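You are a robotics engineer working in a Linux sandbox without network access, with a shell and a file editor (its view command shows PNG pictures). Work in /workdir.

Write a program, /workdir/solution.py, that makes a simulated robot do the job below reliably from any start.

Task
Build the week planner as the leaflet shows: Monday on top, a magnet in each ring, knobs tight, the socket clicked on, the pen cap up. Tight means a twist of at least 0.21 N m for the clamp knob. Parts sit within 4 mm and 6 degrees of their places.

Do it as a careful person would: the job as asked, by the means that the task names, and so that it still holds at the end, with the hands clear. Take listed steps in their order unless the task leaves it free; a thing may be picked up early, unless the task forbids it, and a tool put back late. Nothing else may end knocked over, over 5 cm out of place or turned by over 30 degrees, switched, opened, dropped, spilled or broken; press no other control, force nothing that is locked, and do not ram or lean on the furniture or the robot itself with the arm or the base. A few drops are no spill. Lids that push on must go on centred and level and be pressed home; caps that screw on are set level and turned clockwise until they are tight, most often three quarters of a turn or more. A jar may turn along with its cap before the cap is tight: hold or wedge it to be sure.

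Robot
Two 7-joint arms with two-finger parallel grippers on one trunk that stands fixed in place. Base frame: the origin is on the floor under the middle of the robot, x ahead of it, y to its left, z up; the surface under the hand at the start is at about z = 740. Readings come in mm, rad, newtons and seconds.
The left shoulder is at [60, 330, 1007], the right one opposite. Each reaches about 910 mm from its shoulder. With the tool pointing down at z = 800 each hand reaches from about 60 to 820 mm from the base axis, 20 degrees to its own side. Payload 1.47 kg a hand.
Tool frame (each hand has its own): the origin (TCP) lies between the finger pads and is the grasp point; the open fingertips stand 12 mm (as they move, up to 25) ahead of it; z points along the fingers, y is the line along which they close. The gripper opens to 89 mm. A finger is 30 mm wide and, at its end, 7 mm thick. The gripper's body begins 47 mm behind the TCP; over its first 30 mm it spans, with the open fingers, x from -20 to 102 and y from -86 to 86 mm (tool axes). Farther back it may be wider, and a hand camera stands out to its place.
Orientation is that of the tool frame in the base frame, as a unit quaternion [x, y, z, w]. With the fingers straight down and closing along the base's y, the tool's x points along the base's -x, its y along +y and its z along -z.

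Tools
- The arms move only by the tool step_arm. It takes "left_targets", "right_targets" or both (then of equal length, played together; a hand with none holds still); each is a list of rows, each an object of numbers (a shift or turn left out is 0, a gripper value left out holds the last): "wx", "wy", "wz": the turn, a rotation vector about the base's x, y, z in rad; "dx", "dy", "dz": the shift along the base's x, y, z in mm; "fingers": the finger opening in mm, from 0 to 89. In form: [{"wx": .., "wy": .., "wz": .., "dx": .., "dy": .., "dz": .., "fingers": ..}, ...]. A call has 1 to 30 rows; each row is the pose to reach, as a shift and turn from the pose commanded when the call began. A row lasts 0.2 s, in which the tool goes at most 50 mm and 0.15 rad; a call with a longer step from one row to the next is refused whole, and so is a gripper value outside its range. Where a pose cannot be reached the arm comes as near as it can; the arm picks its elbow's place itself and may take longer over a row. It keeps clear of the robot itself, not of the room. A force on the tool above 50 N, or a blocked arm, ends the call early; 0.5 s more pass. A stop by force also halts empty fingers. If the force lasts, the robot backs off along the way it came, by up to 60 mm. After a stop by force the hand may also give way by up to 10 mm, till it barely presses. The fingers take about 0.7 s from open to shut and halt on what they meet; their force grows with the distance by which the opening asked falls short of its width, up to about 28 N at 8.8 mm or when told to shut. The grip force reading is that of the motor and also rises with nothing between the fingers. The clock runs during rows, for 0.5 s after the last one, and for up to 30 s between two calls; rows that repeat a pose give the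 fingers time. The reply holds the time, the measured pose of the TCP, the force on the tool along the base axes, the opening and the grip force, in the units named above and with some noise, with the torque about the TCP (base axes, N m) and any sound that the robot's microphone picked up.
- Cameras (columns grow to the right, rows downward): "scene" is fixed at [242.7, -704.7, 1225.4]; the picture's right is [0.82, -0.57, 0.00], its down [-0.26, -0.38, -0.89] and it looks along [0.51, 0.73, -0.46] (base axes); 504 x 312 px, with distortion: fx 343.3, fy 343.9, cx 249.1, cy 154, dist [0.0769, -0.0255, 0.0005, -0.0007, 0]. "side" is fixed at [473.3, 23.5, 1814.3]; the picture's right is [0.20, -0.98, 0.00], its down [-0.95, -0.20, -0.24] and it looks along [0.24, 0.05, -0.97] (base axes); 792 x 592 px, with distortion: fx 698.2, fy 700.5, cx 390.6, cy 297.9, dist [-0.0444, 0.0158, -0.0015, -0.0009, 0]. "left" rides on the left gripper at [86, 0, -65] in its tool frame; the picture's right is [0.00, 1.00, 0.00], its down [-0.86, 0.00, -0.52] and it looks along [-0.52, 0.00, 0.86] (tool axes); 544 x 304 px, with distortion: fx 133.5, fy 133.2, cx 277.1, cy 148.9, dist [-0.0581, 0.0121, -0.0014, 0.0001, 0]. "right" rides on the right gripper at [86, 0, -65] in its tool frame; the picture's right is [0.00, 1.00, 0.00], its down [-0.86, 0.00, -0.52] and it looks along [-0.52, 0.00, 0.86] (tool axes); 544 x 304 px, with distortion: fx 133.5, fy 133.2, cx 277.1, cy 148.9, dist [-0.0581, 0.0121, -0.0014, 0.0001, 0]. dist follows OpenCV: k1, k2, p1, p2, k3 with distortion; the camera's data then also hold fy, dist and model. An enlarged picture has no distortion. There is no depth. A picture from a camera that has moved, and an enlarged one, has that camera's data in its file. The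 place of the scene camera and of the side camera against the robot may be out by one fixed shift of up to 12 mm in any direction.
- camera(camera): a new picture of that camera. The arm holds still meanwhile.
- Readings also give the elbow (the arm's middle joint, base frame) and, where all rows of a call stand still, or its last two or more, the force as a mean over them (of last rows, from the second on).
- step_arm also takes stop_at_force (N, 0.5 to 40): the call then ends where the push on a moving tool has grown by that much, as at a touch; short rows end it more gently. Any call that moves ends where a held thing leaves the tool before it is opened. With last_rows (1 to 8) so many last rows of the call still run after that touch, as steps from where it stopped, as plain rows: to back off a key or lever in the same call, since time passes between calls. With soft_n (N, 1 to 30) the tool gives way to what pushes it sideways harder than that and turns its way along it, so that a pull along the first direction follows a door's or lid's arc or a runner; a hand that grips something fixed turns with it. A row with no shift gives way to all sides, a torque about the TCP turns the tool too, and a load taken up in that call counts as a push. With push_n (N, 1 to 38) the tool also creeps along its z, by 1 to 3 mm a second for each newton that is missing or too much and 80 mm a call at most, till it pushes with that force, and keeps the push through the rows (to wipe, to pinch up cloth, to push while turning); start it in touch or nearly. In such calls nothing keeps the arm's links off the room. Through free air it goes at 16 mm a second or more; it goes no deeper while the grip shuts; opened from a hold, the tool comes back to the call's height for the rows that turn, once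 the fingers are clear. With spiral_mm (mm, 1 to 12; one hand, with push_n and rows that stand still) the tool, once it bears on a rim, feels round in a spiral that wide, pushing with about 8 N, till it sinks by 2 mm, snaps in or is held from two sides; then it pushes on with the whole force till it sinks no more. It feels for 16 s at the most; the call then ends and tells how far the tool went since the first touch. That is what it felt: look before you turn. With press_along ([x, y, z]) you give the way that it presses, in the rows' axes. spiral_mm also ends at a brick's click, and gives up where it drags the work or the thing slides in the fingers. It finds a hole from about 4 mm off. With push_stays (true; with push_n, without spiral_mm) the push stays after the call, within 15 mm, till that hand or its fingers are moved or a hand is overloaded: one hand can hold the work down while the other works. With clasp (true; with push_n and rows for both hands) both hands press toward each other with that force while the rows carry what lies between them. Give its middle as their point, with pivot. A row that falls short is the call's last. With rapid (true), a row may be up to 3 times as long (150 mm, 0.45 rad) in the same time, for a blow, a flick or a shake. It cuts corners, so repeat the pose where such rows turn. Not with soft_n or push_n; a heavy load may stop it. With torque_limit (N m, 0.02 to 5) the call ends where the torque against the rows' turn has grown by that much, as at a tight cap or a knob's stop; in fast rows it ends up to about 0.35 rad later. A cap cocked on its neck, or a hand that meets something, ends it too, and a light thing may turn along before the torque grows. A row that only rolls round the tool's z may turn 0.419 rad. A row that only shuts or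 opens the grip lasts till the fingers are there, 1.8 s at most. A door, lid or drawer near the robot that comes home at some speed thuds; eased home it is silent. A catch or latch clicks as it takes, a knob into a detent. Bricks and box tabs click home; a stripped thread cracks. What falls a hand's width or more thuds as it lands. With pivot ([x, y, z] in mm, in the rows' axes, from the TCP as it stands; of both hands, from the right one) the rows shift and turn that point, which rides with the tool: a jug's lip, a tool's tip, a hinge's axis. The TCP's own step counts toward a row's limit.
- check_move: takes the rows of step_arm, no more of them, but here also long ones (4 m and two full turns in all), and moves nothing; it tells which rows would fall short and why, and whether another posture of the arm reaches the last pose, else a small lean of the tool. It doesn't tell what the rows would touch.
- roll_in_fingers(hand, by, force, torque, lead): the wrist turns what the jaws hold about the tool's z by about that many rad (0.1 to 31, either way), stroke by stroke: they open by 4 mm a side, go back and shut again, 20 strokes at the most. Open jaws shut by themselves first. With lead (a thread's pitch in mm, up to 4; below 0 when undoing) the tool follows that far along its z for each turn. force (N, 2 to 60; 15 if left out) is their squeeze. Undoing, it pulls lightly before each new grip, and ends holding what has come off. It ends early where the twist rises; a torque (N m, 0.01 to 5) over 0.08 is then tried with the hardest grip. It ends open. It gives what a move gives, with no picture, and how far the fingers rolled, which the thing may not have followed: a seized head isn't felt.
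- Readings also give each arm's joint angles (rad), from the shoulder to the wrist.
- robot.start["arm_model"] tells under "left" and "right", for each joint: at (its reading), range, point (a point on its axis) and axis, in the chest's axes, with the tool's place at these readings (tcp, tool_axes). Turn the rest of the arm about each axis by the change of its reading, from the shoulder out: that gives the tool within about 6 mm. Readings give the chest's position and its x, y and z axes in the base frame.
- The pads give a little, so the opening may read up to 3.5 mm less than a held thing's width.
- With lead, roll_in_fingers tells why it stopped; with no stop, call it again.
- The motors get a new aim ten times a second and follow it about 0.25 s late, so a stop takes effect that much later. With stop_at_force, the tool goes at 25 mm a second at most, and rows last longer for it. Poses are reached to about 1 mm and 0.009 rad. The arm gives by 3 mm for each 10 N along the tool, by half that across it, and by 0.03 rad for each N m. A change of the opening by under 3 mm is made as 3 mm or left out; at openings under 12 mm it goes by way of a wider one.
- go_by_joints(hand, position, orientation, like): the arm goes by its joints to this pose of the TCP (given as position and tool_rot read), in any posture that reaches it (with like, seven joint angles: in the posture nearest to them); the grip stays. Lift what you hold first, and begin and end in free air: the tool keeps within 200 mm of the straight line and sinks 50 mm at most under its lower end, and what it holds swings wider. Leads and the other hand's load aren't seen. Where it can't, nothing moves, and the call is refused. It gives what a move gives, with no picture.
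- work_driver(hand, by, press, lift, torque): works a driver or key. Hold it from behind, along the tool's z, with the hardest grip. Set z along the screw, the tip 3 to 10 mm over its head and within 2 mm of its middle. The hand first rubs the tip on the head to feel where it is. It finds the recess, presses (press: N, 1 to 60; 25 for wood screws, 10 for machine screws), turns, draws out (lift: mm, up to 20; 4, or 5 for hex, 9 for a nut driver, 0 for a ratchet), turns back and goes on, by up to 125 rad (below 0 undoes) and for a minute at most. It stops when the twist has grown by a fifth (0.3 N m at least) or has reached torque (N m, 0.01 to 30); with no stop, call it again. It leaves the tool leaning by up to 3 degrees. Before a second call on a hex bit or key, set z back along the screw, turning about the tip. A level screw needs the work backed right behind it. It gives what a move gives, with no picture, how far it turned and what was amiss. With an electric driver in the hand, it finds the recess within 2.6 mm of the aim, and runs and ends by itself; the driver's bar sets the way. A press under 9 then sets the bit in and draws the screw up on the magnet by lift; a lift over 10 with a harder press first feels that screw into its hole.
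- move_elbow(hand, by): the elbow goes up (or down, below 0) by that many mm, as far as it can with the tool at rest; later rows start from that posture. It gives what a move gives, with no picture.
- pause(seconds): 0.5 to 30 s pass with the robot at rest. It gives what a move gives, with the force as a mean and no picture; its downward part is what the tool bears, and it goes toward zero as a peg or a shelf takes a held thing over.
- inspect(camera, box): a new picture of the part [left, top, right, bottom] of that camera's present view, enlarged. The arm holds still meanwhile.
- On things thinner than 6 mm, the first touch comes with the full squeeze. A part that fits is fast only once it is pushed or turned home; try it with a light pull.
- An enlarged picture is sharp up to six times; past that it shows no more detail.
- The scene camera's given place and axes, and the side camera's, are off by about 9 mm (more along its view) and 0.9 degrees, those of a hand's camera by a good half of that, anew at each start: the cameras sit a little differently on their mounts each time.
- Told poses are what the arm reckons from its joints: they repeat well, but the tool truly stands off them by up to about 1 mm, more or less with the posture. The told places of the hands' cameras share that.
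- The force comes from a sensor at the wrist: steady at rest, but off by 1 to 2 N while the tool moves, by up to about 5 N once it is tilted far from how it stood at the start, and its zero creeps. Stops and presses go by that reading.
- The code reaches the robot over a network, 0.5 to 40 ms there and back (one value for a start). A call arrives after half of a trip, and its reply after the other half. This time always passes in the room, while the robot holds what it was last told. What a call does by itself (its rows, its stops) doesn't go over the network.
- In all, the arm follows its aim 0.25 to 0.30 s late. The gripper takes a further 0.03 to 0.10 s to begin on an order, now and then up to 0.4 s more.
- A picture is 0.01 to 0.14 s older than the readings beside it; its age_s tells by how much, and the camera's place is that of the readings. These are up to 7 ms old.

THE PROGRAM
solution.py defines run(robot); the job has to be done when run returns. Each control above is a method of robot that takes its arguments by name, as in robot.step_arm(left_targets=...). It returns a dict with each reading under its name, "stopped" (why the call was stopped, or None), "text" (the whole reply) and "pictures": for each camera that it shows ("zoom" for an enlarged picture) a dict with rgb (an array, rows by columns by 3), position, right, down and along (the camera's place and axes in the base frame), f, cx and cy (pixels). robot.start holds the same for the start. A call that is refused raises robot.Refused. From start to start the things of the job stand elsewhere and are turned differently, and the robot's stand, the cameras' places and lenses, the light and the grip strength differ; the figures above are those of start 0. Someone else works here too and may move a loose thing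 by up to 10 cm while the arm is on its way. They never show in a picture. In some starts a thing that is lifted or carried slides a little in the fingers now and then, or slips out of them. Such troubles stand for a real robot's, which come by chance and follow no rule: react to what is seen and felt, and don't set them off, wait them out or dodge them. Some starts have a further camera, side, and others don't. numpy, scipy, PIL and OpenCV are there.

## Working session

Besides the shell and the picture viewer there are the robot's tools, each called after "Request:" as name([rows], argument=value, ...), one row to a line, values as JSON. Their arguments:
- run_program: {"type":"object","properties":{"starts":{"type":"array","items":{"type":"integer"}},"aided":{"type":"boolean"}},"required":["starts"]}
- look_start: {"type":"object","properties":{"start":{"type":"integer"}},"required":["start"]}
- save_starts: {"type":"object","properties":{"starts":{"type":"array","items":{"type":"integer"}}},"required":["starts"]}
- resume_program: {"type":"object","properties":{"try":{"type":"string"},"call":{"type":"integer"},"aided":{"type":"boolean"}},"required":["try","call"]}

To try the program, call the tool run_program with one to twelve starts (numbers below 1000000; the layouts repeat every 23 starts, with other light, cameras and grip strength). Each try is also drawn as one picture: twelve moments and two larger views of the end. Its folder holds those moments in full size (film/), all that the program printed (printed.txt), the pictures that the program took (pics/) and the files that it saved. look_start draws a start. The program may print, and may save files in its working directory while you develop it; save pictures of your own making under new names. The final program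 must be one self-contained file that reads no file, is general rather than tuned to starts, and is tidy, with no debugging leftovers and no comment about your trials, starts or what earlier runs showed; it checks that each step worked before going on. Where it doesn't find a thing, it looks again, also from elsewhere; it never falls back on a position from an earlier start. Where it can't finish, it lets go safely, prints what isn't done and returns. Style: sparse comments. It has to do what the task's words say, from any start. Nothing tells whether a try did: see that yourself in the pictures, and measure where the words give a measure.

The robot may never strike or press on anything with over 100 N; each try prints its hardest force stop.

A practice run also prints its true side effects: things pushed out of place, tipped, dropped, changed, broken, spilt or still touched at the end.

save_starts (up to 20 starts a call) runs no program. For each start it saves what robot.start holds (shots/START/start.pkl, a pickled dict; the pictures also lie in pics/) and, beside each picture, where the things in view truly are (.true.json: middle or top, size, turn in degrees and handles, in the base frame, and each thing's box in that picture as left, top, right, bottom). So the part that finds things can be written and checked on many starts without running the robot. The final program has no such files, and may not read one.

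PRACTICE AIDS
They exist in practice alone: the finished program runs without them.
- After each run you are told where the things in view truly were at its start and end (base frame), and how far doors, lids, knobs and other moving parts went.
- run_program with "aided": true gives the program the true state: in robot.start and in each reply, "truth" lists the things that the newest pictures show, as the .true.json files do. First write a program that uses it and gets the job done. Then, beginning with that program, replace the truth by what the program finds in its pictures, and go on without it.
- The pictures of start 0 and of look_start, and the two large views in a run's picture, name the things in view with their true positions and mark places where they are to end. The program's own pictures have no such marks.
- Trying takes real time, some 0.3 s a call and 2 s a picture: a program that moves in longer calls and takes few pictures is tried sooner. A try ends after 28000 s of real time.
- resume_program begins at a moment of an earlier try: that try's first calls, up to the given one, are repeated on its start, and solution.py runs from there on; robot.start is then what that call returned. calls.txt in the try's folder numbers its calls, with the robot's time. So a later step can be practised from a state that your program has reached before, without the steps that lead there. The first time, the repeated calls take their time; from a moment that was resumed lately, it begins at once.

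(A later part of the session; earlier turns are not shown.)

```bash
cd /workdir && cat src/g_plan.py src/d_kit.py
```

```text
# ---------------------------------------------------------------- planning how to hold things

HOVER = 60.0


def backed(tool, distance=HOVER):
    return shifted(tool, -distance * tool[:3, 2])


class Spot:
    """Where a part is met: the poses that serve equally, the straight way out and the holds that suit."""

    def __init__(self, poses, lift=45 * Z, suits=lambda hold: True, loose=False):
        self.poses, self.lift, self.suits, self.loose, self.known = poses, lift, suits, loose, {}

    def way_out(self, tool):
        """Where the empty hand goes: back along its fingers, or up out of a deep seat."""
        return shifted(tool, self.lift) if np.linalg.norm(self.lift) > 62 and tool[2, 2] < -0.8 else backed(tool)


class Berth:
    """One arm's way to take or leave a part at a spot with one hold."""

    def __init__(self, arm, hold, spot, pose, grasp, opening, postures, costs):
        self.arm, self.hold, self.spot, self.pose, self.grasp, self.opening = arm, hold, spot, pose, grasp, opening
        self.postures, self.costs, self.cost = postures, costs, costs.min() + hold.cost / 2


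class Leg:
    """A carry by one arm from one berth to another."""

    def __init__(self, take, leave):
        costs = (take.costs[:, None] + leave.costs + 1.5 * effort(take.postures[:, None], leave.postures)
                 + 0.5 * effort(take.postures, take.arm.joints)[:, None])
        twist = gap(take.pose @ take.grasp, leave.pose @ leave.grasp)[1]
        self.take, self.leave, self.cost = take, leave, costs.min() + take.hold.cost + twist / 200
        self.like = take.postures[costs.min(1).argmin()]


def total_cost(legs):
    return sum(leg.cost for leg in legs)


class Planner:
    """Finds holds, and stops on the way, with which a part gets from where it is to where it belongs."""

    def __init__(self, room, part, ignore=()):
        self.room, self.part = room, part
        self.holds = sorted(part.kind.holds, key=lambda hold: hold.cost)
        skip = [other for other in room.parts if other is part or other.rides(part) or other in ignore]
        self.obstacles = Boxes.join([*room.fixtures.values(), room.boxes(skip)])

    def opening(self, hold, tool, spot):
        """The widest opening with which the hand comes and goes untouched, and the room that it has."""
        shut = gripper_boxes(hold.width)
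        if any(shut.at(shifted(tool, spot.lift * s)).clearance(self.obstacles, 5) < 1 for s in (0, 0.3, 0.6, 1)):
            return None, 0
        for spare in (20, 13, 8, 5):
            opening = min(hold.width + spare, 89)
            hand = gripper_boxes(opening)
            way = (spot.way_out(tool) - tool)[:3, 3]
            room = min(hand.at(shifted(tool, s * way)).clearance(self.obstacles, 9) for s in (0, 0.2, 0.5, 1))
            if room > 1 + spare / 8:
                return opening, min(room, spare / 2)
        return None, 0

    def berth(self, arm, hold, spot):
        """The cheapest way for this arm to meet the part at the spot with this hold, if there is any."""
        if (arm, hold) not in spot.known:
            grasps = [hold.tool, *hold.leans * spot.loose] if spot.suits(hold) else []
            found = (self.berth_with(arm, hold, spot, grasp) for grasp in grasps)
            spot.known[arm, hold] = next(filter(None, found), None)
        return spot.known[arm, hold]

    def berth_with(self, arm, hold, spot, grasp):
        tools = [pose @ grasp for pose in spot.poses]
        stretch = np.array([np.linalg.norm(backed(tool, 247)[:3, 3] - arm.chain.points[1]) for tool in tools])
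        found, tried = [], 0
        for i in np.argsort(np.abs(stretch - 470)):
            tool = tools[i]
            blind = placed(tool, arm.mount[:3, 3])[2] < TABLE + 25
            if blind or stretch[i] > 715 or tool[2, 2] > 0.3 or len(found) > 2 or tried > 5:
                continue
            opening, room = self.opening(hold, tool, spot)
            if opening is not None:
                tried += 1
                postures, costs = arm.postures([tool, shifted(tool, spot.lift), spot.way_out(tool)], self.obstacles, 10)
                if len(costs):
                    costs += 2 / (room + 1) + (grasp is not hold.tool)
                    found.append(Berth(arm, hold, spot, spot.poses[i], grasp, opening, postures, costs))
        return min(found, key=lambda berth: berth.cost, default=None)

    def berths(self, spot, limit=30):
        """For each arm, the berths at the spot with the best holds."""
        return [berth for arm in self.room.arms
                for berth in itertools.islice(filter(None, (self.berth(arm, h, spot) for h in self.holds)), limit)]

    def direct(self, start, end, choices=None, enough=8):
        """The cheapest single carry from start to end, as a list of one leg or none."""
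        found = []
        first, second = (start, end) if len(start.poses) < len(end.poses) else (end, start)
        for hold, arm in choices or itertools.product(self.holds, self.room.arms):
            if len(found) >= enough and hold.cost > found[-1].take.hold.cost + 0.01 or len(found) >= 3 * enough:
                break
            if end.suits(hold) and self.berth(arm, hold, first) and self.berth(arm, hold, second):
                found.append(Leg(self.berth(arm, hold, start), self.berth(arm, hold, end)))
        return sorted(found, key=lambda leg: leg.cost)[:1]

    def relay(self, start, stops, end):
        """Two carries, with a new hold taken at one of the stops."""
        choices = [[(b.hold, b.arm) for b in sorted(self.berths(spot), key=lambda b: b.hold.cost)] for spot in (start, end)]
        found = []
        for stop in stops if all(choices) else ():
            legs = self.direct(start, stop, choices[0], 3)
            legs += self.direct(stop, end, choices[1], 3) if legs else []
            found += [legs] * (len(legs) == 2)
            if len(found) >= 4:
                break
        return min(found, key=total_cost, default=[])

    def handover(self, start, end):
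        """Two carries, with the part passed from hand to hand."""
        pairs = [(a, b) for a in self.berths(start) for b in self.berths(end) if a.arm is not b.arm]
        found = []
        for a, b in sorted(pairs, key=lambda pair: pair[0].cost + pair[1].cost):
            tools = [a.hold.tool, b.hold.tool]
            hands = [Boxes.join(gripper_boxes(c.hold.width + 20).at(backed(c.hold.tool, s)) for s in (0, HOVER)) for c in (a, b)]
            span = backed(tools[0], 200)[:3, 3] - backed(tools[1], 200)[:3, 3]
            if np.linalg.norm(span) < 220 or hands[0].clearance(hands[1]) < 16:
                continue
            middle = (tools[0][:3, 3] + tools[1][:3, 3]) / 2
            for ahead, at in (((0.5, 0, -1), (590, 0, TABLE + 170)), ((1, 0, -0.5), (590, 0, TABLE + 200)),
                              ((0.5, 0, -1), (520, 0, TABLE + 290)), ((1, 0, -0.5), (580, 0, TABLE + 340))):
                R = Rotation.align_vectors([a.arm.side * Y, unit(np.array(ahead, float))],
                                           [unit(span), tools[0][:3, 2] + tools[1][:3, 2]])[0].as_matrix()
                spot = Spot([frame(at - R @ middle, R)], 0 * Z)
                if self.part.shape.boxes.at(spot.poses[0]).clearance(self.obstacles) > 25:
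                    give, take = self.berth(a.arm, a.hold, spot), self.berth(b.arm, b.hold, spot)
                    if give and take:
                        found.append([Leg(a, give), Leg(take, b)])
                        break
            if len(found) >= 6:
                break
        return min(found, key=total_cost, default=[])


# ---------------------------------------------------------------- the kit

DAYS = {'Friday': 'orange', 'Thursday': 'pink', 'Wednesday': 'blue', 'Tuesday': 'green', 'Monday': 'yellow'}
RIDGE_Y, RIDGE_TOP, PLATE_TOP, HOLE_X, STUD_X = 20.0, 40.0, 16.0, 115.0, 119.5
POST_FOOT, POST_BODY, POST_LENGTH, STRIP_HEIGHT = 6.0, 187.0, 221.0, 30.0
RAIL_TOP, POCKET_FLOOR, SOCKET_TOP, PEN_FLOOR, RACK_FLOOR = 213.0, 8.0, 64.0, 27.0, 4.0
POCKET, SOCKET_STUD = (-59.6, -30.7), (112.0, -35.0)


class Hold:
    """A way to pinch a part: the tool's pose in the part's frame, and the width between the pads.

    A loose part may also be met with the tool leaning, as the closing fingers then turn it into line.
    """

    def __init__(self, tool, width, cost, leans=()):
        self.tool, self.width, self.cost, self.leans = tool, width, cost, leans

    def fits(self, opening):
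        return opening > max(self.width - 4.5, 2)


class Kind:
    """What a sort of part looks like, how it can lie on the table and how it can be held."""

    def __init__(self, shape, colour, ups, round_=False, rolls=2, symmetry=1, finish='plain', cradle=0.0):
        self.shape, self.colour, self.round, self.finish = shape.done(), colour, round_, finish
        self.holds, self.marks, self.ups, self.cradle = [], [], [unit(np.array(up, float)) for up in ups], cradle
        self.long = long = Z if round_ else np.eye(3)[np.argmax(shape.high - shape.low)]
        self.slender = (shape.high - shape.low) @ long > 5 * np.median(shape.high - shape.low)
        across = X if long[2] else Z
        self.lookalikes = [turned(np.eye(4), about(across, flip) @ about(long, roll), shape.middle)
                           for roll in np.arange(0, 360, 360 / rolls) for flip in (0, 180)]
        self.spins = [frame(R=about(Z, angle)) for angle in np.arange(0, 360, 360 / (24 if round_ else symmetry))]
        cloud = np.random.default_rng(0).uniform(shape.low, shape.high, (400, 3))
        self.inner = cloud[np.any([(cloud @ n.T < d - 1).all(1) for n, d in shape.solids], 0)][:80]

    def pinch(self, axis, width, points, toward, spread, depths, cost=0.0, leans=(), corner=0):
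        """Adds holds that close along the axis, the fingers pointing within spread degrees of toward.

        With corner, the part is held that far off the middle of the pads, so that slanting fingers clear the table.
        """
        opened = gripper_boxes(min(width + 7, 89))
        for angle, sign, (k, depth) in itertools.product(range(-spread, min(spread + 1, 180), 15), (1, -1),
                                                         enumerate(depths)):
            z = about(axis, angle) @ toward
            R = np.c_[np.cross(sign * axis, z), sign * axis, z]
            for point, aside in itertools.product(np.array(points, float), {corner, -corner}):
                tool = frame(point + R @ (aside, 0, depth - fingertip(width)), R)
                if opened.at(tool).clearance(self.shape.boxes) > 0.4:
                    askew = abs((angle + 45) % 90 - 45) / 90
                    lever = np.linalg.norm(point - self.shape.middle) / 70
                    leaning = [turned(tool, about(self.long, s * lean), point) for lean in leans for s in (1, -1)]
                    self.holds.append(Hold(tool, width, cost + 0.5 * k + askew + lever ** 2, leaning))
        return self

    def mark(self, x, y, z, normal, look, expected=1.0):
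        """Adds a patch that tells lookalike poses apart: it has a colour, bears print or is darker than what is above it."""
        points = np.random.default_rng(0).uniform(*np.transpose([x, y, z]), (60, 3))
        self.marks.append((points[points[:, 0].argsort()], normal, look, expected))
        return self

    def resting(self, up, x=0.0, y=0.0, yaw=0.0):
        """The pose on the table with this side up and, at yaw 0, the longest side along x."""
        along = np.eye(3)[np.argmax((self.shape.high - self.shape.low) * (np.abs(up) < 0.5))]
        side = unit(np.cross(up, Z if self.round and abs(up[2]) < 0.5 else along))
        R = about(Z, yaw) @ np.array([np.cross(side, up), side, up])
        middle = R @ self.shape.middle
        return frame((x - middle[0], y - middle[1], TABLE - np.min(self.shape.corners @ up)), R)

    def settled(self, T):
        """The nearest pose in which the part lies on the bare table."""
        side, step = (self.ups[-1], 15) if self.round else (Y, 90)
        up = T[:3, :3] @ max([Z, -Z] + [about(Z, angle) @ side for angle in range(0, 360, step)], key=T[2, :3].dot)
        T = turned(T, Rotation.align_vectors([Z], [up])[0].as_matrix(), placed(T, self.shape.middle))
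        return shifted(T, (TABLE - placed(T, self.shape.corners)[:, 2].min()) * Z)

    def outlined(self, T, views, edge, random):
        """A pose near T at which the part covers as much of its colour in the views, and as little else, as may be."""
        cloud, centre, R = self.inner - self.shape.middle, placed(T, self.shape.middle), T[:3, :3]
        cloud = np.vstack([cloud, random.choice(self.shape.points, 50) - self.shape.middle])
        worths = [(view.tone(self.colour) - 0.55) * view.clear_at(centre[2], edge) for view in views]
        reach = np.r_[12 + 40 * self.long, 0.15 + self.long] if np.ptp(cloud @ self.long) > 100 else np.repeat([14, 1.2], 3)
        best = np.zeros((1, 6))
        for scale in np.geomspace(1, 0.02, 12):
            moves = np.vstack([best, random.choice(best, 500) + random.normal(size=(500, 6)) * reach * scale])
            turns = Rotation.from_rotvec(-moves[:, 3:]).as_matrix()
            points = (cloud @ turns + moves[:, None, :3]) @ R.T + centre
            cover = 0
            for view, worth in zip(views, worths):
                pixels = view.project(points)
                spread = (pixels - pixels.mean(1, keepdims=True)) / view.f
                area = np.sqrt(np.linalg.det(spread.transpose(0, 2, 1) @ spread))
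                cover = cover + area * np.mean(sample(worth, pixels) * view.inside(pixels), 1)
            best = moves[np.argsort(np.maximum(TABLE - 3 - points[..., 2].min(1), 0) - cover)[:25]]
        return turned(shifted(T, R @ best[0, :3]), turn(R @ best[0, 3:]), centre + R @ best[0, :3])

    def mismatch(self, T, views):
        """How badly the marks in sight agree with this pose, and how many of them are in sight."""
        errors = []
        for (points, normal, look, expected), view in itertools.product(self.marks, views):
            points = placed(T, points)
            sight = unit(view.eye - points[0])
            if self.round:
                points = points + self.shape.high[0] * unit(sight - T[:3, 2] * (sight @ T[:3, 2]))
            seen = view.sees(points)
            if seen.mean() > 0.7 and (normal is None or sight @ T[:3, :3] @ normal > 0.45):
                light, above = (view.values(view.image, points[seen] + rise * T[:3, 2]).sum(1) for rise in (0, 6))
                if look == 'print':
                    value = np.clip((np.abs(np.diff(light)).mean() / (light.mean() + 20) - 0.04) / 0.08, 0, 1)
                elif look == 'darker':
                    value = np.mean(light < 0.75 * above)
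                else:
                    value = view.values(view.tone(look), points[seen]).mean()
                errors.append(abs(value - expected))
        return np.mean(errors) if errors else 0.3, len(errors)

    def slid(self, T, view):
        """The pose, shifted along a long part's length, at which its colour ends where the part does."""
        low, high = np.sort(self.shape.hulls[0] @ self.long)[[0, -1]]
        section = self.inner - np.outer(self.inner @ self.long, self.long)
        depth = np.outer(np.linspace(0, 14, len(section)), self.long)
        within = np.vstack([section + low * self.long + depth, section + high * self.long - depth])
        beyond = np.vstack([section + low * self.long - depth, section + high * self.long + depth])

        def contrast(shift):
            pose = T @ frame(shift * self.long)
            bare = beyond[~hidden(beyond, placed(inverse(pose), view.eye), self.shape.solids[:1], 0)]
            tones = [(view.values(view.tone(self.colour), p) - 0.5) @ view.sees(p) if len(p) else 0
                     for p in (placed(pose, within), placed(pose, bare))]
            return tones[0] - tones[1] - 0.15 * abs(shift) - 12 * (shift != 0)

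        return T @ frame(max(range(-100, 101, 2), key=contrast) * self.long)

    def fill(self, T, views):
        """The share of the part's outline that has its colour."""
        points = placed(T, self.inner)
        tones = np.concatenate([view.values(view.tone(self.colour), points)[view.sees(points)] for view in views])
        return tones.mean() if len(tones) > 5 else 0.0


def base_kind():
    shape = Shape(3).box((-135, 135), (-60, 1), (1.9, 15)).box((-135, 135), (39, 60), (1.9, 15))
    shape.box((-135, 135), (1, 39), (1.9, 39.2)).cone((7, 7), (15, 23.4), SOCKET_STUD, (False, True))
    for x in (-HOLE_X, HOLE_X):
        shape.loop(rectangle((x - 11.2, x + 11.2), (RIDGE_Y - 11.2, RIDGE_Y + 11.2), 38.2), Z)
    shape.loop(rectangle((POCKET[0] - 36.6, POCKET[0] + 36.6), (POCKET[1] - 17.6, POCKET[1] + 17.6), 15), Z)
    kind = Kind(shape, 'dark', [Z], rolls=1)
    kind.lookalikes = [np.eye(4), frame(R=about(Z, 180))]
    shape.corners[shape.corners[:, 2] < 2, 2] = 0
    (left, front), (right, back) = np.add(POCKET, [(-36.6, -17.6), (36.6, 17.6)])
    plate = [[(-135, 135), y, (1.9, 16)] for y in ((-60, front), (back, 60))]
    plate += [[x, (front, back), (1.9, z)] for x, z in (((-135, left), 16), ((left, right), POCKET_FLOOR), ((right, 135), 16))]
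    shape.boxes = Boxes.join([Boxes.spanning(plate), shape.boxes.only([2, 3])])
    return kind.pinch(Y, 38, [(x, RIDGE_Y, 28) for x in (-30, 0, 30)], -Z, 45, (7, 3, -1))


def post_kind():
    shape = Shape().box((-10.9, 10.9), (-10.9, 10.9), (0, POST_BODY))
    shape.cone((3.7, 3.7), (POST_BODY, POST_LENGTH - 0.4), (HOLE_X - STUD_X, 0), (False, True))
    for y in (-3.7, 3.7):
        shape.line((10.9, y, 0), (10.9, y, POST_BODY), X, X)
        for z, normal in ((0, -Z), (POST_BODY, Z)):
            shape.line((10.9, y, z), (2.5, y, z), normal, normal)
    kind = Kind(shape, 'light', [Y], rolls=4, finish='shiny')
    kind.lookalikes += [flip @ frame((POST_LENGTH - POST_BODY) * Z) for flip in kind.lookalikes[1::2]]
    kind.mark((-5.5, -3.5), (-1, 1), (194, 215), None, 'grey')
    kind.mark((3, 7), (-1, 1), (196, 215), None, 'grey', 0).mark((-7, 7), (-7, 7), (5, 25), None, 'grey')
    for axis in (X, Y):
        kind.pinch(axis, 22, [(0, 0, z) for z in (85, 110, 135)], np.cross(axis, Z), 180, (7, 2))
        kind.pinch(axis, 22, [(0, 0, 170)], -Z, 30, (6,))
    return kind


def strip_kind(colour):
    kind = Kind(Shape(3).box((-111.6, 111.6), (-3, 3), (0.3, 29.6)), colour, [Z, Y])
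    for x, normal in itertools.product((-1, 1), (-Y, Y)):
        kind.mark(sorted((97 * x, 78 * x)), 3 * normal[[1, 1]], (9, 21), normal, 'print', x < 0 and normal[1] < 0)
    kind.pinch(Y, 6, [(x, 0, 24) for x in range(-90, 91, 15)], -Z, 30, (8, 3), 0, (15, 30))
    kind.pinch(Y, 6, [(x, 0, 6) for x in range(-90, 91, 30)], Z, 30, (6,), 1.0, (15, 30))
    for face in (Y, -Y):
        kind.pinch(Z, 30, [(x, 0, 15) for x in (-100, -85, -60, -35, 35, 60, 85, 100)], face, 0, (1.4,), 1.0)
    return kind


def rail_kind():
    shape = Shape(3).box((-135, 135), (-10.9, 10.9), (0.3, 19.6))
    for x, (z, normal) in itertools.product((-STUD_X, STUD_X), ((0.3, -Z), (19.6, Z))):
        shape.loop(circle(6.1, z, (x, 0), 16), normal)
    kind = Kind(shape, 'navy', [Z], rolls=4, symmetry=2)
    for side in (-1, 1):
        kind.mark((-70, 70), (11 * side,) * 2, (6, 14), side * Y, 'print')
        kind.mark((-70, 70), (-4, 4), (10 + 10 * side,) * 2, side * Z, 'print', 0)
    points = [(x, 0, 10) for x in (-60, -30, 0, 30, 60)]
    return kind.pinch(Y, 22, points, -Z, 45, (6, 1, -4)).pinch(Z, 20, points, Y, 180, (7,), 1.5)


def knob_kind():
    shape = Shape(1.5).cone((14.2, 15), (0, 0.8), rims=(True, False)).cone((15, 15), (0.8, 13.2), rims=(False, False))
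    shape.cone((15, 14.2), (13.2, 14), rims=(False, True)).loop(circle(5.1, 14), Z).loop(circle(5.1, 0), -Z)
    kind = Kind(shape, 'dark', [Z, X], True, 1)
    kind.spins = [flip @ spin for flip in kind.lookalikes for spin in kind.spins]
    return kind.pinch(Y, 30, [(0, 0, 7)], -Z, 180, (4, -2, -6))


def magnet_kind():
    shape = Shape(1.5).cone((11, 11), (0, 3.4))
    for radii, heights in (((11, 6.9), (3.4, 6)), ((6.9, 6.9), (6, 16.7)), ((6.9, 8), (16.7, 18.6))):
        shape.cone(radii, heights, rims=(False, False))
    shape.cone((8, 8), (18.6, 22.6), rims=(False, True))
    kind = Kind(shape, 'red', [Z, (1, 0, -0.16)], True, 1).pinch(Y, 16, [(0, 0, 20)], -Z, 45, (11, 7, 4))
    kind.pinch(Y, 16, [(4.7, 0, 20)], about(Y, 10) @ -Z, 0, (11.5,), 0.1)
    kind.pinch(Y, 16, [(0, 0, 27)], -kind.ups[1], 30, (5, 3, 0), 1.5).pinch(Y, 22, [(0, 0, 2)], Z, 60, (6,), 2.0)
    kind.pinch(Y, 16, [(0, 0, 20.5)], -Z, 75, (2,), 2.5, corner=11).pinch(Y, 22, [(0, 0, 2)], Z, 75, (3,), 2.5, corner=9)
    return kind.pinch(Z, 23, [(0, 0, 11.3)], X, 0, (3, 1), 2.5, corner=11)


def eraser_kind():
    shape = Shape().box((-34.6, 34.6), (-16.3, 16.3), (0.3, 6)).box((-35, 35), (-16.7, 16.7), (6, 25.5))
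    kind = Kind(shape, 'light', [Z, Y], symmetry=2, finish='two-tone')
    for side in (-1, 1):
        kind.mark((-28, 28), (16.7 * side,) * 2, (2.5, 4), side * Y, 'darker')
        kind.mark((35 * side,) * 2, (-12, 12), (2.5, 4), side * X, 'darker')
    kind.mark((-28, 28), (-12, 12), (0, 0), -Z, 'light', 0).mark((-28, 28), (-12, 12), (25.5, 25.5), Z, 'light')
    kind.pinch(X, 70, [(0, 0, 17)], -Z, 180, (8, 3, -3))
    return kind.pinch(Y, 33, [(0, 0, 15)], -Z, 180, (9, 3, -3)).pinch(Z, 26, [(0, 0, 13)], Y, 180, (9, 3))


def socket_kind():
    shape = Shape(1.5).cone((12.9, 12.9), (0.2, 47.8)).loop(circle(8.7, 47.8), Z).loop(circle(7, 0.2), -Z)
    kind = Kind(shape, 'teal', [Z, X], True, 1).pinch(Y, 26, [(0, 0, 34)], -Z, 180, (10, 5))
    return kind.pinch(Y, 26, [(0, 0, 24)], X, 60, (4,), 2.5, corner=8).pinch(Z, 48, [(0, 0, 24)], X, 0, (5,), 3.0, corner=7)


def pen_kind():
    shape = Shape().cone((7.75, 7.75), (0.5, 133.3)).cone((7.75, 7.75), (94, 100))
    kind = Kind(shape, 'purple', [X], True, 1, cradle=1.5).mark((-2, 2), (-2, 2), (96, 98), None, 'purple', 0)
    return kind.pinch(Y, 16, [(0, 0, z) for z in (67, 82)], -Z, 180, (4, 1))
```

```bash
cd /workdir && cat src/e_motion.py; sed -n 250,262p src/h_handling.py; cat dry.py; ls runs | tail -8
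```

```text
def effort(q, other):
    change = q - other
    whirl = np.maximum(np.abs(change[..., 4] + change[..., 6]) - 3, 0)
    return 0.7 * np.linalg.norm(change * JOINT_WEIGHTS, axis=-1) + 0.3 * whirl


def joint_line(q, other, step=0.035):
    return np.linspace(q, other, 2 + int(np.sum(np.abs(other - q) * JOINT_WEIGHTS) / step))


class Part:
    """A thing with a shape, lying loose or riding on a hand or on another part."""

    def __init__(self, name, kind):
        self.name, self.kind, self.shape = name, kind, kind.shape
        self.carrier = self.offset = self.hold = self.looks = None

    @property
    def pose(self):
        if self.carrier is None:
            return self.offset
        return None if self.carrier.pose is None else self.carrier.pose @ self.offset

    @property
    def centre(self):
        return placed(self.pose, self.shape.middle)

    @property
    def boxes(self):
        return self.shape.boxes.at(self.pose)

    def put(self, T, carrier=None):
        if T is not None and carrier is None:
            T = shifted(T, max(TABLE - placed(T, self.shape.corners)[:, 2].min(), 0) * Z)
        self.carrier, self.offset = carrier, T if carrier is None else inverse(carrier.pose) @ T

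    def regrip(self, T):
        """Notes that the part sits otherwise in the fingers."""
        self.put(T, self.carrier)
        self.hold = Hold(inverse(self.offset), self.hold.width, 0)

    def check_held(self):
        if not self.hold.fits(self.carrier.width):
            self.put(None)
            raise Trouble(f'the {self.name} has slipped out')

    def is_at(self, T, slack):
        if self.pose is None:
            return False
        points = self.shape.corners * (Z if self.kind.round else 1)
        return min(np.abs(placed(self.pose, points) - placed(T @ spin, points)).max() for spin in self.kind.spins) < slack

    def rides(self, carrier):
        return self.carrier is carrier or isinstance(self.carrier, Part) and self.carrier.rides(carrier)


class Room:
    """The robot's latest readings and everything known to stand around it."""

    def __init__(self, robot):
        self.robot, self.readings = robot, dict(robot.start)
        self.parts, self.snaps, self.random = [], 0, np.random.default_rng(0)
        self.fixtures = {'table': Boxes.spanning([(470, 1500), (-900, 900), (TABLE - 60, TABLE)]),
                         'trunk': Boxes.spanning([(-120, 130), (-210, 210), (300, 1150)]),
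                         'leaflet': Boxes.spanning([(820, 1200), (-400, 400), (TABLE, TABLE + 320)]),
                         'rack': Boxes.spanning([(490, 950), (-600, 600), (TABLE, TABLE + 50)])}
        self.arms = self.left, self.right = Arm(self, 'left'), Arm(self, 'right')

    def call(self, control, **arguments):
        try:
            reply = getattr(self.robot, control)(**arguments)
        except self.robot.Refused as refusal:
            raise Trouble(f'{control} was refused: {refusal}')
        self.readings.update(reply)
        self.snaps += any(line.startswith('heard') and 'snap' in line for line in reply['text'].splitlines())
        return reply

    def boxes(self, skip=()):
        return Boxes.join(part.boxes for part in self.parts if part.pose is not None and part not in skip)


class Arm:
    def __init__(self, room, hand):
        start = room.robot.start
        self.room, self.hand, self.side = room, hand, 1 if hand == 'left' else -1
        self.chain = Chain(start['arm_model'][hand], frame(start['chest position'], np.transpose(start['chest axes'])))
        self.lens = lens = start['pictures'][hand]
        axes = Rotation.from_matrix(np.c_[lens['right'], lens['down'], lens['along']]).as_matrix()
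        self.mount = inverse(self.pose) @ frame(lens['position'], axes)
        self.white, self.aim = np.ones(3), self.pose

    def reading(self, name):
        return np.array(self.room.readings[f'{self.hand}_{name}'], float)

    @property
    def pose(self):
        return frame(self.reading('position'), Rotation.from_quat(self.reading('tool_rot')).as_matrix())

    @property
    def joints(self):
        return self.reading('joint angles')

    @property
    def width(self):
        return float(np.clip(self.reading('grip_width'), 0, 89))

    @property
    def wrench(self):
        return np.array([self.reading('wrist_force'), self.reading('ft_torque')])

    @property
    def other(self):
        return self.room.right if self is self.room.left else self.room.left

    @property
    def load(self):
        return [part for part in self.room.parts if part.rides(self)]

    def hand_boxes(self, opening=None):
        """The gripper and what it holds, in the tool frame."""
        held = [part.shape.boxes.at(inverse(self.pose) @ part.pose) for part in self.load]
        return Boxes.join([gripper_boxes(self.width if opening is None else opening)] + held)

    def body(self):
        centres, radii = self.chain.spheres(self.chain.forward(self.joints)[3])
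        links = Boxes(centres[0], np.tile(np.eye(3), (len(radii), 1, 1)), np.outer(radii, [0.9] * 3))
        return Boxes.join([links, gripper_boxes(self.width).at(self.pose)])

    def obstacles(self, skip=()):
        return Boxes.join([*self.room.fixtures.values(), self.room.boxes(self.load + list(skip)), self.other.body()])

    def link_room(self, q, obstacles):
        centres, radii = self.chain.spheres(self.chain.forward(q)[3])
        return (obstacles.distances(centres.reshape(-1, 3)).min(0).reshape(len(centres), -1) - radii)[:, 1:].min(1)

    def postures(self, poses, obstacles, count=40):
        """Postures at the first pose from which the tool can run on through the others, and their costs."""
        q = self.chain.postures(poses[0])
        if not len(q):
            return q, np.zeros(0)
        order = np.argsort(self.chain.discomfort(q))[:1 + len(q) * 3 // 4]
        way = [T for A, B in zip(poses, poses[1:]) for T in between(A, B, 35)]
        trail, good = self.chain.follow(q[order[::1 + len(order) // count]], poses[:1] + way)
        flat, shape = trail.reshape(-1, 7), trail.shape[:2]
        good &= self.link_room(flat, obstacles).reshape(shape).min(1) > 8
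        good &= self.chain.agility(flat).reshape(shape).min(1) > (0.045 if way else 0)
        return trail[good, 0], self.chain.discomfort(flat).reshape(shape).max(1)[good]

    def path_check(self, goal):
        """A test of whether a close row of postures keeps the arm clear on its way to the goal."""
        obstacles, hand, ends = self.obstacles(), self.hand_boxes(), self.chain.forward([self.joints, goal])[0]
        slack = [min(hand.at(T).clearance(obstacles), MARGIN) - 4 for T in ends]
        ceiling = max(ends[:, 2, 3].max() + 80, TABLE + 380)
        edge = min(ends[:, 0, 3].min() - 30, 420 if self.load else 300)
        link_room = min(self.link_room(self.joints, obstacles)[0], 15) - 10

        def clear(q):
            poses = self.chain.forward(q)[0]
            at = poses[:, :3, 3]
            if at[:, 2].max() > ceiling or at[:, 0].min() < edge or self.link_room(q, obstacles).min() < link_room:
                return False
            need = np.min([s + 0.2 * np.linalg.norm(at - T[:3, 3], axis=1) for s, T in zip(slack, ends)], 0)
            return all(hand.at(poses[i]).clearance(obstacles) >= min(need[i], MARGIN)
                       for i in np.argsort(np.arange(len(q)) % 7))

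        return clear

    def low_route(self, goal):
        """A path on which the joints turn evenly while the load keeps low and off the table's edge, in case it slips."""
        start, clear, random = self.joints, self.path_check(goal), self.room.random
        ends = self.chain.forward([start, goal])[0]
        (A, B), twist, tracks = np.c_[ends[:, :3, 3], [0, 1]], gap(*ends)[1], []
        for stray in np.linspace(0, 1, 400):
            stops = A + (B - A) * np.sort(random.uniform(size=(2, 3)), 0)[:, [0, 0, 1, 2]]
            stops[:, :3] += stray * random.uniform((-190, -130, 0), (130, 130, 260 * stray), (2, 3))
            tracks.append(np.vstack([A, stops, B]))

        def exposure(track):
            steps, (x, _, z, _) = np.diff(track, axis=0), np.linspace(track[:-1], track[1:], 4).T
            harm = np.exp((TABLE_EDGE - x) / np.maximum(0.8 * (z - TABLE), 25)) + (z - TABLE) / 600
            return harm.mean(1) @ np.maximum(np.linalg.norm(steps[:, :3], axis=1) / PACE[0], steps[:, 3] * twist / PACE[1])

        paces = np.r_[[1 / 20] * 3, len(joint_line(start, goal))]
        for track in sorted(tracks, key=exposure):
            track = np.vstack([np.linspace(a, b, 2 + int(np.linalg.norm((b - a) * paces))) for a, b in zip(track, track[1:])])
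            q = self.chain.nudged(start + track[:, 3:] * (goal - start), track[:, :3])
            if self.chain.margins(q[1:]).min() > 0 and np.abs(np.diff(q, axis=0)).max() < 0.15 and clear(q):
                return q
        return None

    def route(self, goal):
        """Postures to pass by straight lines in joint space, found by growing a tree of moves from either end."""
        start, clear, random = self.joints, self.path_check(goal), self.room.random
        if clear(joint_line(start, goal)):
            return [start, goal]
        ends, trees = self.chain.forward([start, goal])[0], [[[start]], [[goal]]]
        for attempt in range(400):
            mine, theirs = trees[attempt % 2], trees[1 - attempt % 2]
            aim = start + (goal - start) * random.uniform(size=7) + random.normal(size=7) * (0.15 + attempt / 600)
            if attempt < 60:
                end, across = ends[attempt % 2], (ends[1 - attempt % 2] - ends[attempt % 2])[:3, 3]
                offset = random.normal(size=3) * 30 + Z * (40 + 12 * (attempt % 20))
                offset += attempt // 20 * random.uniform(0, 0.6) * across
                aim = self.chain.follow(mine[0], between(end, shifted(end, offset), 60))[0][0, -1]
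            aim = np.clip(aim, *self.chain.limits.T)
            branch = min(mine, key=lambda path: effort(path[-1], aim))
            if not clear(joint_line(branch[-1], aim)):
                continue
            mine.append(branch + [aim])
            for other in sorted(theirs, key=lambda path: effort(path[-1], aim))[:3]:
                if clear(joint_line(aim, other[-1])):
                    path, stops = (mine[-1] + other[::-1])[::-1 if attempt % 2 else 1], [0]
                    while stops[-1] < len(path) - 1:
                        stops.append(next(j for j in range(len(path) - 1, stops[-1], -1)
                                          if j == stops[-1] + 1 or clear(joint_line(path[stops[-1]], path[j]))))
                    return [path[i] for i in stops]
        return None

    def travel(self, T, *arguments, **options):
        if not self.reach(T, *arguments, **options):
            raise Trouble(f'the {self.hand} arm has no way to {T[:3, 3].round()}')

    def reach(self, T, then=(), like=None, opening=None, avoid=()):
        """Goes to T through free air, in a posture fit for the straight moves that follow; tells whether it could."""
        if self.hand_boxes().at(T).clearance(self.obstacles()) < 0:
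            return False
        goals, costs = self.postures([T, *then], Boxes.join([self.obstacles(), *avoid]))
        goals = goals[np.argsort(costs + effort(goals, self.joints if like is None else like))]
        routes, move = ((self.low_route, self.route), self.glide) if self.load else ((self.route,), self.swing)
        for route, goal in itertools.product(routes, goals[::1 + len(goals) // 4]):
            path = route(goal)
            if path is not None and move(path, T):
                self.rows([T], opening)
                return True
        return False

    def swing(self, path, T):
        """Runs through the postures in hops; tells whether the robot took them all."""
        hops = [q for a, b in zip(path, path[1:])
                for q in np.linspace(a, b, 2 + int(np.max(np.abs(b - a) * JOINT_WEIGHTS) / 0.8))[1:]]
        return all(map(self.hop, hops, [*self.chain.forward(hops)[0][:-1], T]))

    def glide(self, path, T):
        """Carries a load gently: the tool follows the path in rows, and hops only set the posture right."""
        way = np.vstack([joint_line(a, b, 0.01) for a, b in zip(path, path[1:])])
        poses = self.chain.forward(way)[0]
        paces = np.cumsum([0] + [max(np.divide(gap(A, B), PACE)) for A, B in zip(poses, poses[1:])])
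        marks = np.searchsorted(paces, np.linspace(0, paces[-1], 2 + int(paces[-1]))[1:-1])
        way, poses = np.vstack([way[marks], path[-1]]), [*poses[marks], T]
        obstacles = self.obstacles()
        while poses:
            trail = self.chain.follow([self.joints], poses[:30])[0][0]
            near = np.max(np.abs(trail - way[:30]) * JOINT_WEIGHTS, 1) < 0.25
            safe = (self.chain.agility(trail) > 0.07) & (self.chain.margins(trail) > 0) & (self.link_room(trail, obstacles) > 5)
            count = int(np.cumprod(near & safe).sum())
            if count and self.rows(poses[:count]):
                raise Trouble(f'the {self.hand} arm was stopped on its way')
            count = count or min(2, len(poses))
            if not self.hop(way[count - 1], poses[count - 1]):
                return False
            way, poses = way[count:], poses[count:]
        return True

    def hop(self, q, T):
        try:
            reply = self.room.call('go_by_joints', hand=self.hand, position=T[:3, 3].tolist(), like=q.tolist(),
                                   orientation=Rotation.from_matrix(T[:3, :3]).as_quat().tolist())
        except Trouble:
            return False
        self.aim = self.pose if reply['stopped'] else T
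        if reply['stopped']:
            raise Trouble(f'the {self.hand} arm was stopped on its way')
        return True

    def rows(self, poses, opening=None, **options):
        rows = []
        for T in poses:
            shift, twist = (T - self.aim)[:3, 3].round(1), turn_vector(T[:3, :3] @ self.aim[:3, :3].T).round(3)
            rows.append(dict(zip(('dx', 'dy', 'dz', 'wx', 'wy', 'wz'), np.r_[shift, twist].tolist())))
            if opening is not None:
                rows[-1]['fingers'] = float(opening)
        stopped = self.room.call('step_arm', **{f'{self.hand}_targets': rows}, **options)['stopped']
        self.aim = self.pose if stopped else frame(self.aim[:3, 3] + shift, turn(twist) @ self.aim[:3, :3])
        return stopped

    def line(self, T, step=25.0, **options):
        """Moves straight to T; tells why it stopped short, if it did."""
        while True:
            poses = between(self.aim, T, step)
            stopped = self.rows(poses[:30], **options)
            if stopped or len(poses) <= 30:
                return stopped

    def shift(self, offset, step=25.0, **options):
        return self.line(shifted(self.aim, offset), step, **options)

    def weigh(self):
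        """The force and torque on the wrist at rest."""
        self.rows([self.aim])
        return self.wrench

    def grip(self, opening):
        self.rows([self.aim] * 2, opening)

    def picture(self, points=None, least=91):
        """An enlarged picture of the region round the points; without points, of the whole view."""
        camera, lens = self.pose @ self.mount, self.lens
        size = np.array(lens['rgb'].shape[1::-1], float)
        low, high = np.zeros(2), size
        if points is not None:
            local = placed(inverse(camera), points)
            flat = local[:, :2] / np.maximum(local[:, 2:], 10)
            r2 = np.minimum(np.sum(flat ** 2, 1, keepdims=True), 5)
            pixels = flat * (1 + lens['dist'][0] * r2 + lens['dist'][1] * r2 ** 2) * lens['f'] + [lens['cx'], lens['cy']]
            low, high = np.clip(pixels.min(0), 0, size), np.clip(pixels.max(0), 0, size)
            span = size * np.clip(np.max((high - low + 8) / size), least / size[0], 1)
            low = np.clip((low + high - span) / 2, 0, size - span)
            high = low + span
        picture = self.room.call('inspect', camera=self.hand, box=np.r_[low, high].tolist())['pictures']['zoom']
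        return View(picture, camera, self.white).block(Boxes.join([gripper_boxes(self.width).at(self.pose), self.other.body()]))

    def calibrate(self):
        """Finds how the camera really sits from pictures of the hand's own fingers over bare table."""
        shots = []
        for opening in (22, 55, 89):
            self.grip(opening)
            corners = [(x, y, 10) for x in (-35, 22) for y in (-64, 64)]
            shots.append((finger_outline(self.width), self.picture(placed(self.pose, corners))))
        for sigma in ((4, 4, 7, 0.6, 0.6, 0.6), (1, 1, 1.5, 0.4, 0.4, 0.4)):
            for _, view in shots:
                view.pose, view.blockers = self.mount, Boxes.join([])
            fit = Fit(shots, np.eye(4), sigma, axes=self.mount[:3, :3], pivot=self.mount[:3, 3])
            self.mount = inverse(fit.pose) @ self.mount
        return fit.score

    def sees_from(self, T, points, screens):
        """The share of the points that the camera would see with the tool at T."""
        camera = T @ self.mount
        local = placed(inverse(camera), points)
        within = np.all(np.abs(local[:, :2]) < local[:, 2:] * [1.5, 1.0], 1)
        return np.mean(within & ~Boxes.join([screens, gripper_boxes(89).at(T).only(np.arange(13))]).hide(points, camera[:3, 3], 0))
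            part.regrip(best.pose)
            part.looks = None
        return change[0] < 8 and change[1] < 5 if best.quality > 0.3 else not kind.slender

    def confirm(self, arm, part):
        """Checks that a part sits where it was put."""
        view = self.view_on_site(arm, part, grown(part, part.pose, 30))
        sighting = Sighting(part.kind, part.pose, [view], (2, 2, 2, 1, 1, 1))
        miss = flattened(placed(sighting.pose, part.shape.middle) - part.centre, unit(view.eye - part.centre))
        if sighting.quality < 0.25 or np.linalg.norm(miss) > 4:
            part.put(part.pose)
            raise Trouble(f'the {part.name} is not in its place')

"""dry.py LAYOUT.. : kinematic rehearsal without vision"""
from t20 import *
import traceback
LAY=pickle.load(open('/workdir/layouts.pkl','rb')); VERB='v' in sys.argv
def say(*a):
    if VERB: print('   ',*a)
import lib; lib.say=lambda *a: None
class Dry(FakeRobot):
    class Refused(Exception): pass
    def __init__(s,n): super().__init__(n); s.floor=dict(left=0,right=0); s.t=0; s.calls=0
    def reply(s,hand,q,T,w=None):
        s.t+=1.5; s.calls+=1
        r={'t':s.t,'stopped':None,'text':'rose to the torque\nheard: snap',hand+'_joint angles':q,hand+'_position':T[:3,3],hand+'_tool_rot':Rotation.from_matrix(T[:3,:3]).as_quat()}
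        if w is not None:
            if w>s.floor[hand]: s.floor[hand]=0
            r[hand+'_grip_width']=max(w,s.floor[hand])
        return r
    def go_by_joints(s,hand,position,orientation,like): return s.reply(hand,np.array(like),frame(position,Rotation.from_quat(orientation).as_matrix()))
    def roll_in_fingers(s,hand,**k): a=getattr(s.room,hand); return s.reply(hand,a.joints,a.pose,44)
    def step_arm(s,left_targets=None,right_targets=None,**k):
        a=s.room.left if left_targets else s.room.right; rows=left_targets or right_targets
        P=[frame(a.aim[:3,3]+[r['dx'],r['dy'],r['dz']],turn([r['wx'],r['wy'],r['wz']])@a.aim[:3,:3]) for r in rows]
        tr,good=a.chain.follow([a.joints],P)
        if max(max(np.divide(gap(A,B),(49,8.5))) for A,B in zip([a.aim]+P,P))>1: s.notes.append('LONGROW:'+s.step)
        if not good[0]: s.notes.append('short:'+s.step)
        return s.reply(a.hand,tr[0,-1],P[-1],rows[-1].get('fingers'))
def pose_words(T): return f'{T[:3,3].round().astype(int)} z{T[:3,2].round(2)} x{T[:3,0].round(1)}'
def leg_words(l): return f'{l.take.arm.hand} c{l.cost:.1f} h{l.take.hold.tool[:3,3].round()} o{l.take.opening} {pose_words(l.take.pose @ l.take.grasp)} -> {pose_words(l.leave.pose @ l.leave.grasp)}'
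_take=Handler.take
def take(s,part,leg):
    say('TAKE',part.name,leg_words(leg)); r=s.room.robot; r.takes+=1; g=leg.take.arm.grip
    def grip(o): r.floor[leg.take.arm.hand]=leg.take.hold.width; g(o)
    leg.take.arm.grip=grip
    try: _take(s,part,leg)
    finally: del leg.take.arm.grip
Handler.take=take
nop=lambda *a,**k: None
Handler.look_at=Handler.look_in_hand=Handler.confirm=Handler.survey=nop; Handler.line_up=lambda *a: True
def lower(part,goal,*a,**k): part.carrier.line(goal@inverse(part.offset)); return 0
Handler.lower=staticmethod(lower)
class V0:
    def __init__(s,arm): s.pose=arm.pose@arm.mount
Handler.view_on_site=lambda s,arm,*a: V0(arm)
exec(open('/workdir/dry_hooks.py').read())
def setup(n):
    robot=Dry(n); job=Job(robot); robot.room=room=job.room; robot.notes=[]; robot.takes=0; robot.step=''; L=LAY[n%23]; job.edge=487
    room.fixtures['rack']=Boxes.spanning([[(602,758),y,(TABLE,TABLE+z)] for y,z in (((270,440),4),((270,290),17),((420,440),17))]); room.fixtures['leaflet']=Boxes(**L['leaflet'])
    by=lambda w:[t for t in L['truth'] if w in t['name']]
    def put(p,t,up,yaw):
        T=p.kind.resting(np.array(up,float),*t['centre'][:2],yaw); p.put(shifted(T,(t['foot_top_z'][0]-TABLE)*Z))
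    t=by('base')[0]; job.base.put(frame((*t['centre'][:2],TABLE),about(Z,t['yaw'])))
    for p,t in zip(job.posts,by('post')):
        put(p,t,Y,t['yaw']+90)
        if p.pose[1,0]>0: put(p,t,-Y,t['yaw']+90)
        if p.pose[0,2]<0: p.put(p.pose@p.kind.lookalikes[1])
    put(job.rail,by('rail')[0],Z,by('rail')[0]['yaw'])
    for p,t in zip(job.strips,by('strip')):
        up=Z if t['tilt']<45 else Y if (n%23,p.kind.colour) in ((7,'green'),(12,'pink')) else -Y
        put(p,t,up,t['yaw'])
        if p.pose[1,0]>0: put(p,t,up,t['yaw']+180)
    for p,t in zip(job.magnets,by('magnet')): put(p,t,Z,0)
    t=(by('eraser') or [dict(centre=[860,-340,753],yaw=0,foot_top_z=[740])])[0]; put(job.eraser,t,Z,t['yaw'])
    put(job.pen,dict(centre=[825,320,751],foot_top_z=[743]),X,90)
    if job.pen.pose[1,2]>0: job.pen.put(job.pen.pose@job.pen.kind.lookalikes[1])
    for p,T in zip(job.knobs,L['knobs']+[job.knobs[0].kind.resting(Z,530,-420),job.knobs[0].kind.resting(Z,620,-430)]): p.put(T)
    job.socket.put((L['socket']+[job.socket.kind.resting(Z,740,-350)])[0])
    job.park(room.left); room.right.travel(frame((600,30,TABLE+280),tool_axes(0,30)))
    return job
def rehearse(n,upto=99):
    job=setup(n); r=job.room.robot; out=[]; t0=time.time()
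    for i,(name,step,*a) in enumerate(list(job.steps())[:upto]):
        if i==0: continue
        r.step=str(i); r.takes=0; say('STEP',i,name); t1=time.process_time()
        try: step(*a)
        except Trouble as e:
            out.append(f'{i}:FAIL({e})')
            try: job.recover()
            except Trouble as e: out.append(f'RECOVER({e})'); break
            continue
        if r.takes>1 or time.process_time()-t1>25: out.append(f'{i}:{r.takes}'+(f'/{time.process_time()-t1:.0f}s' if time.process_time()-t1>25 else ''))
    if upto==99: print(n,job.base.pose[:2,3].round(),*out,*set(r.notes),r.calls,f'{time.time()-t0:.0f}s',flush=True)
    return job
if __name__=='__main__':
    for n in sys.argv[1:]:
        if n.isdigit(): rehearse(int(n))
073_start2017
073_start2019
074_start1
074_start2000
074_start2003
074_start2020
074_start2022
074_start8
```

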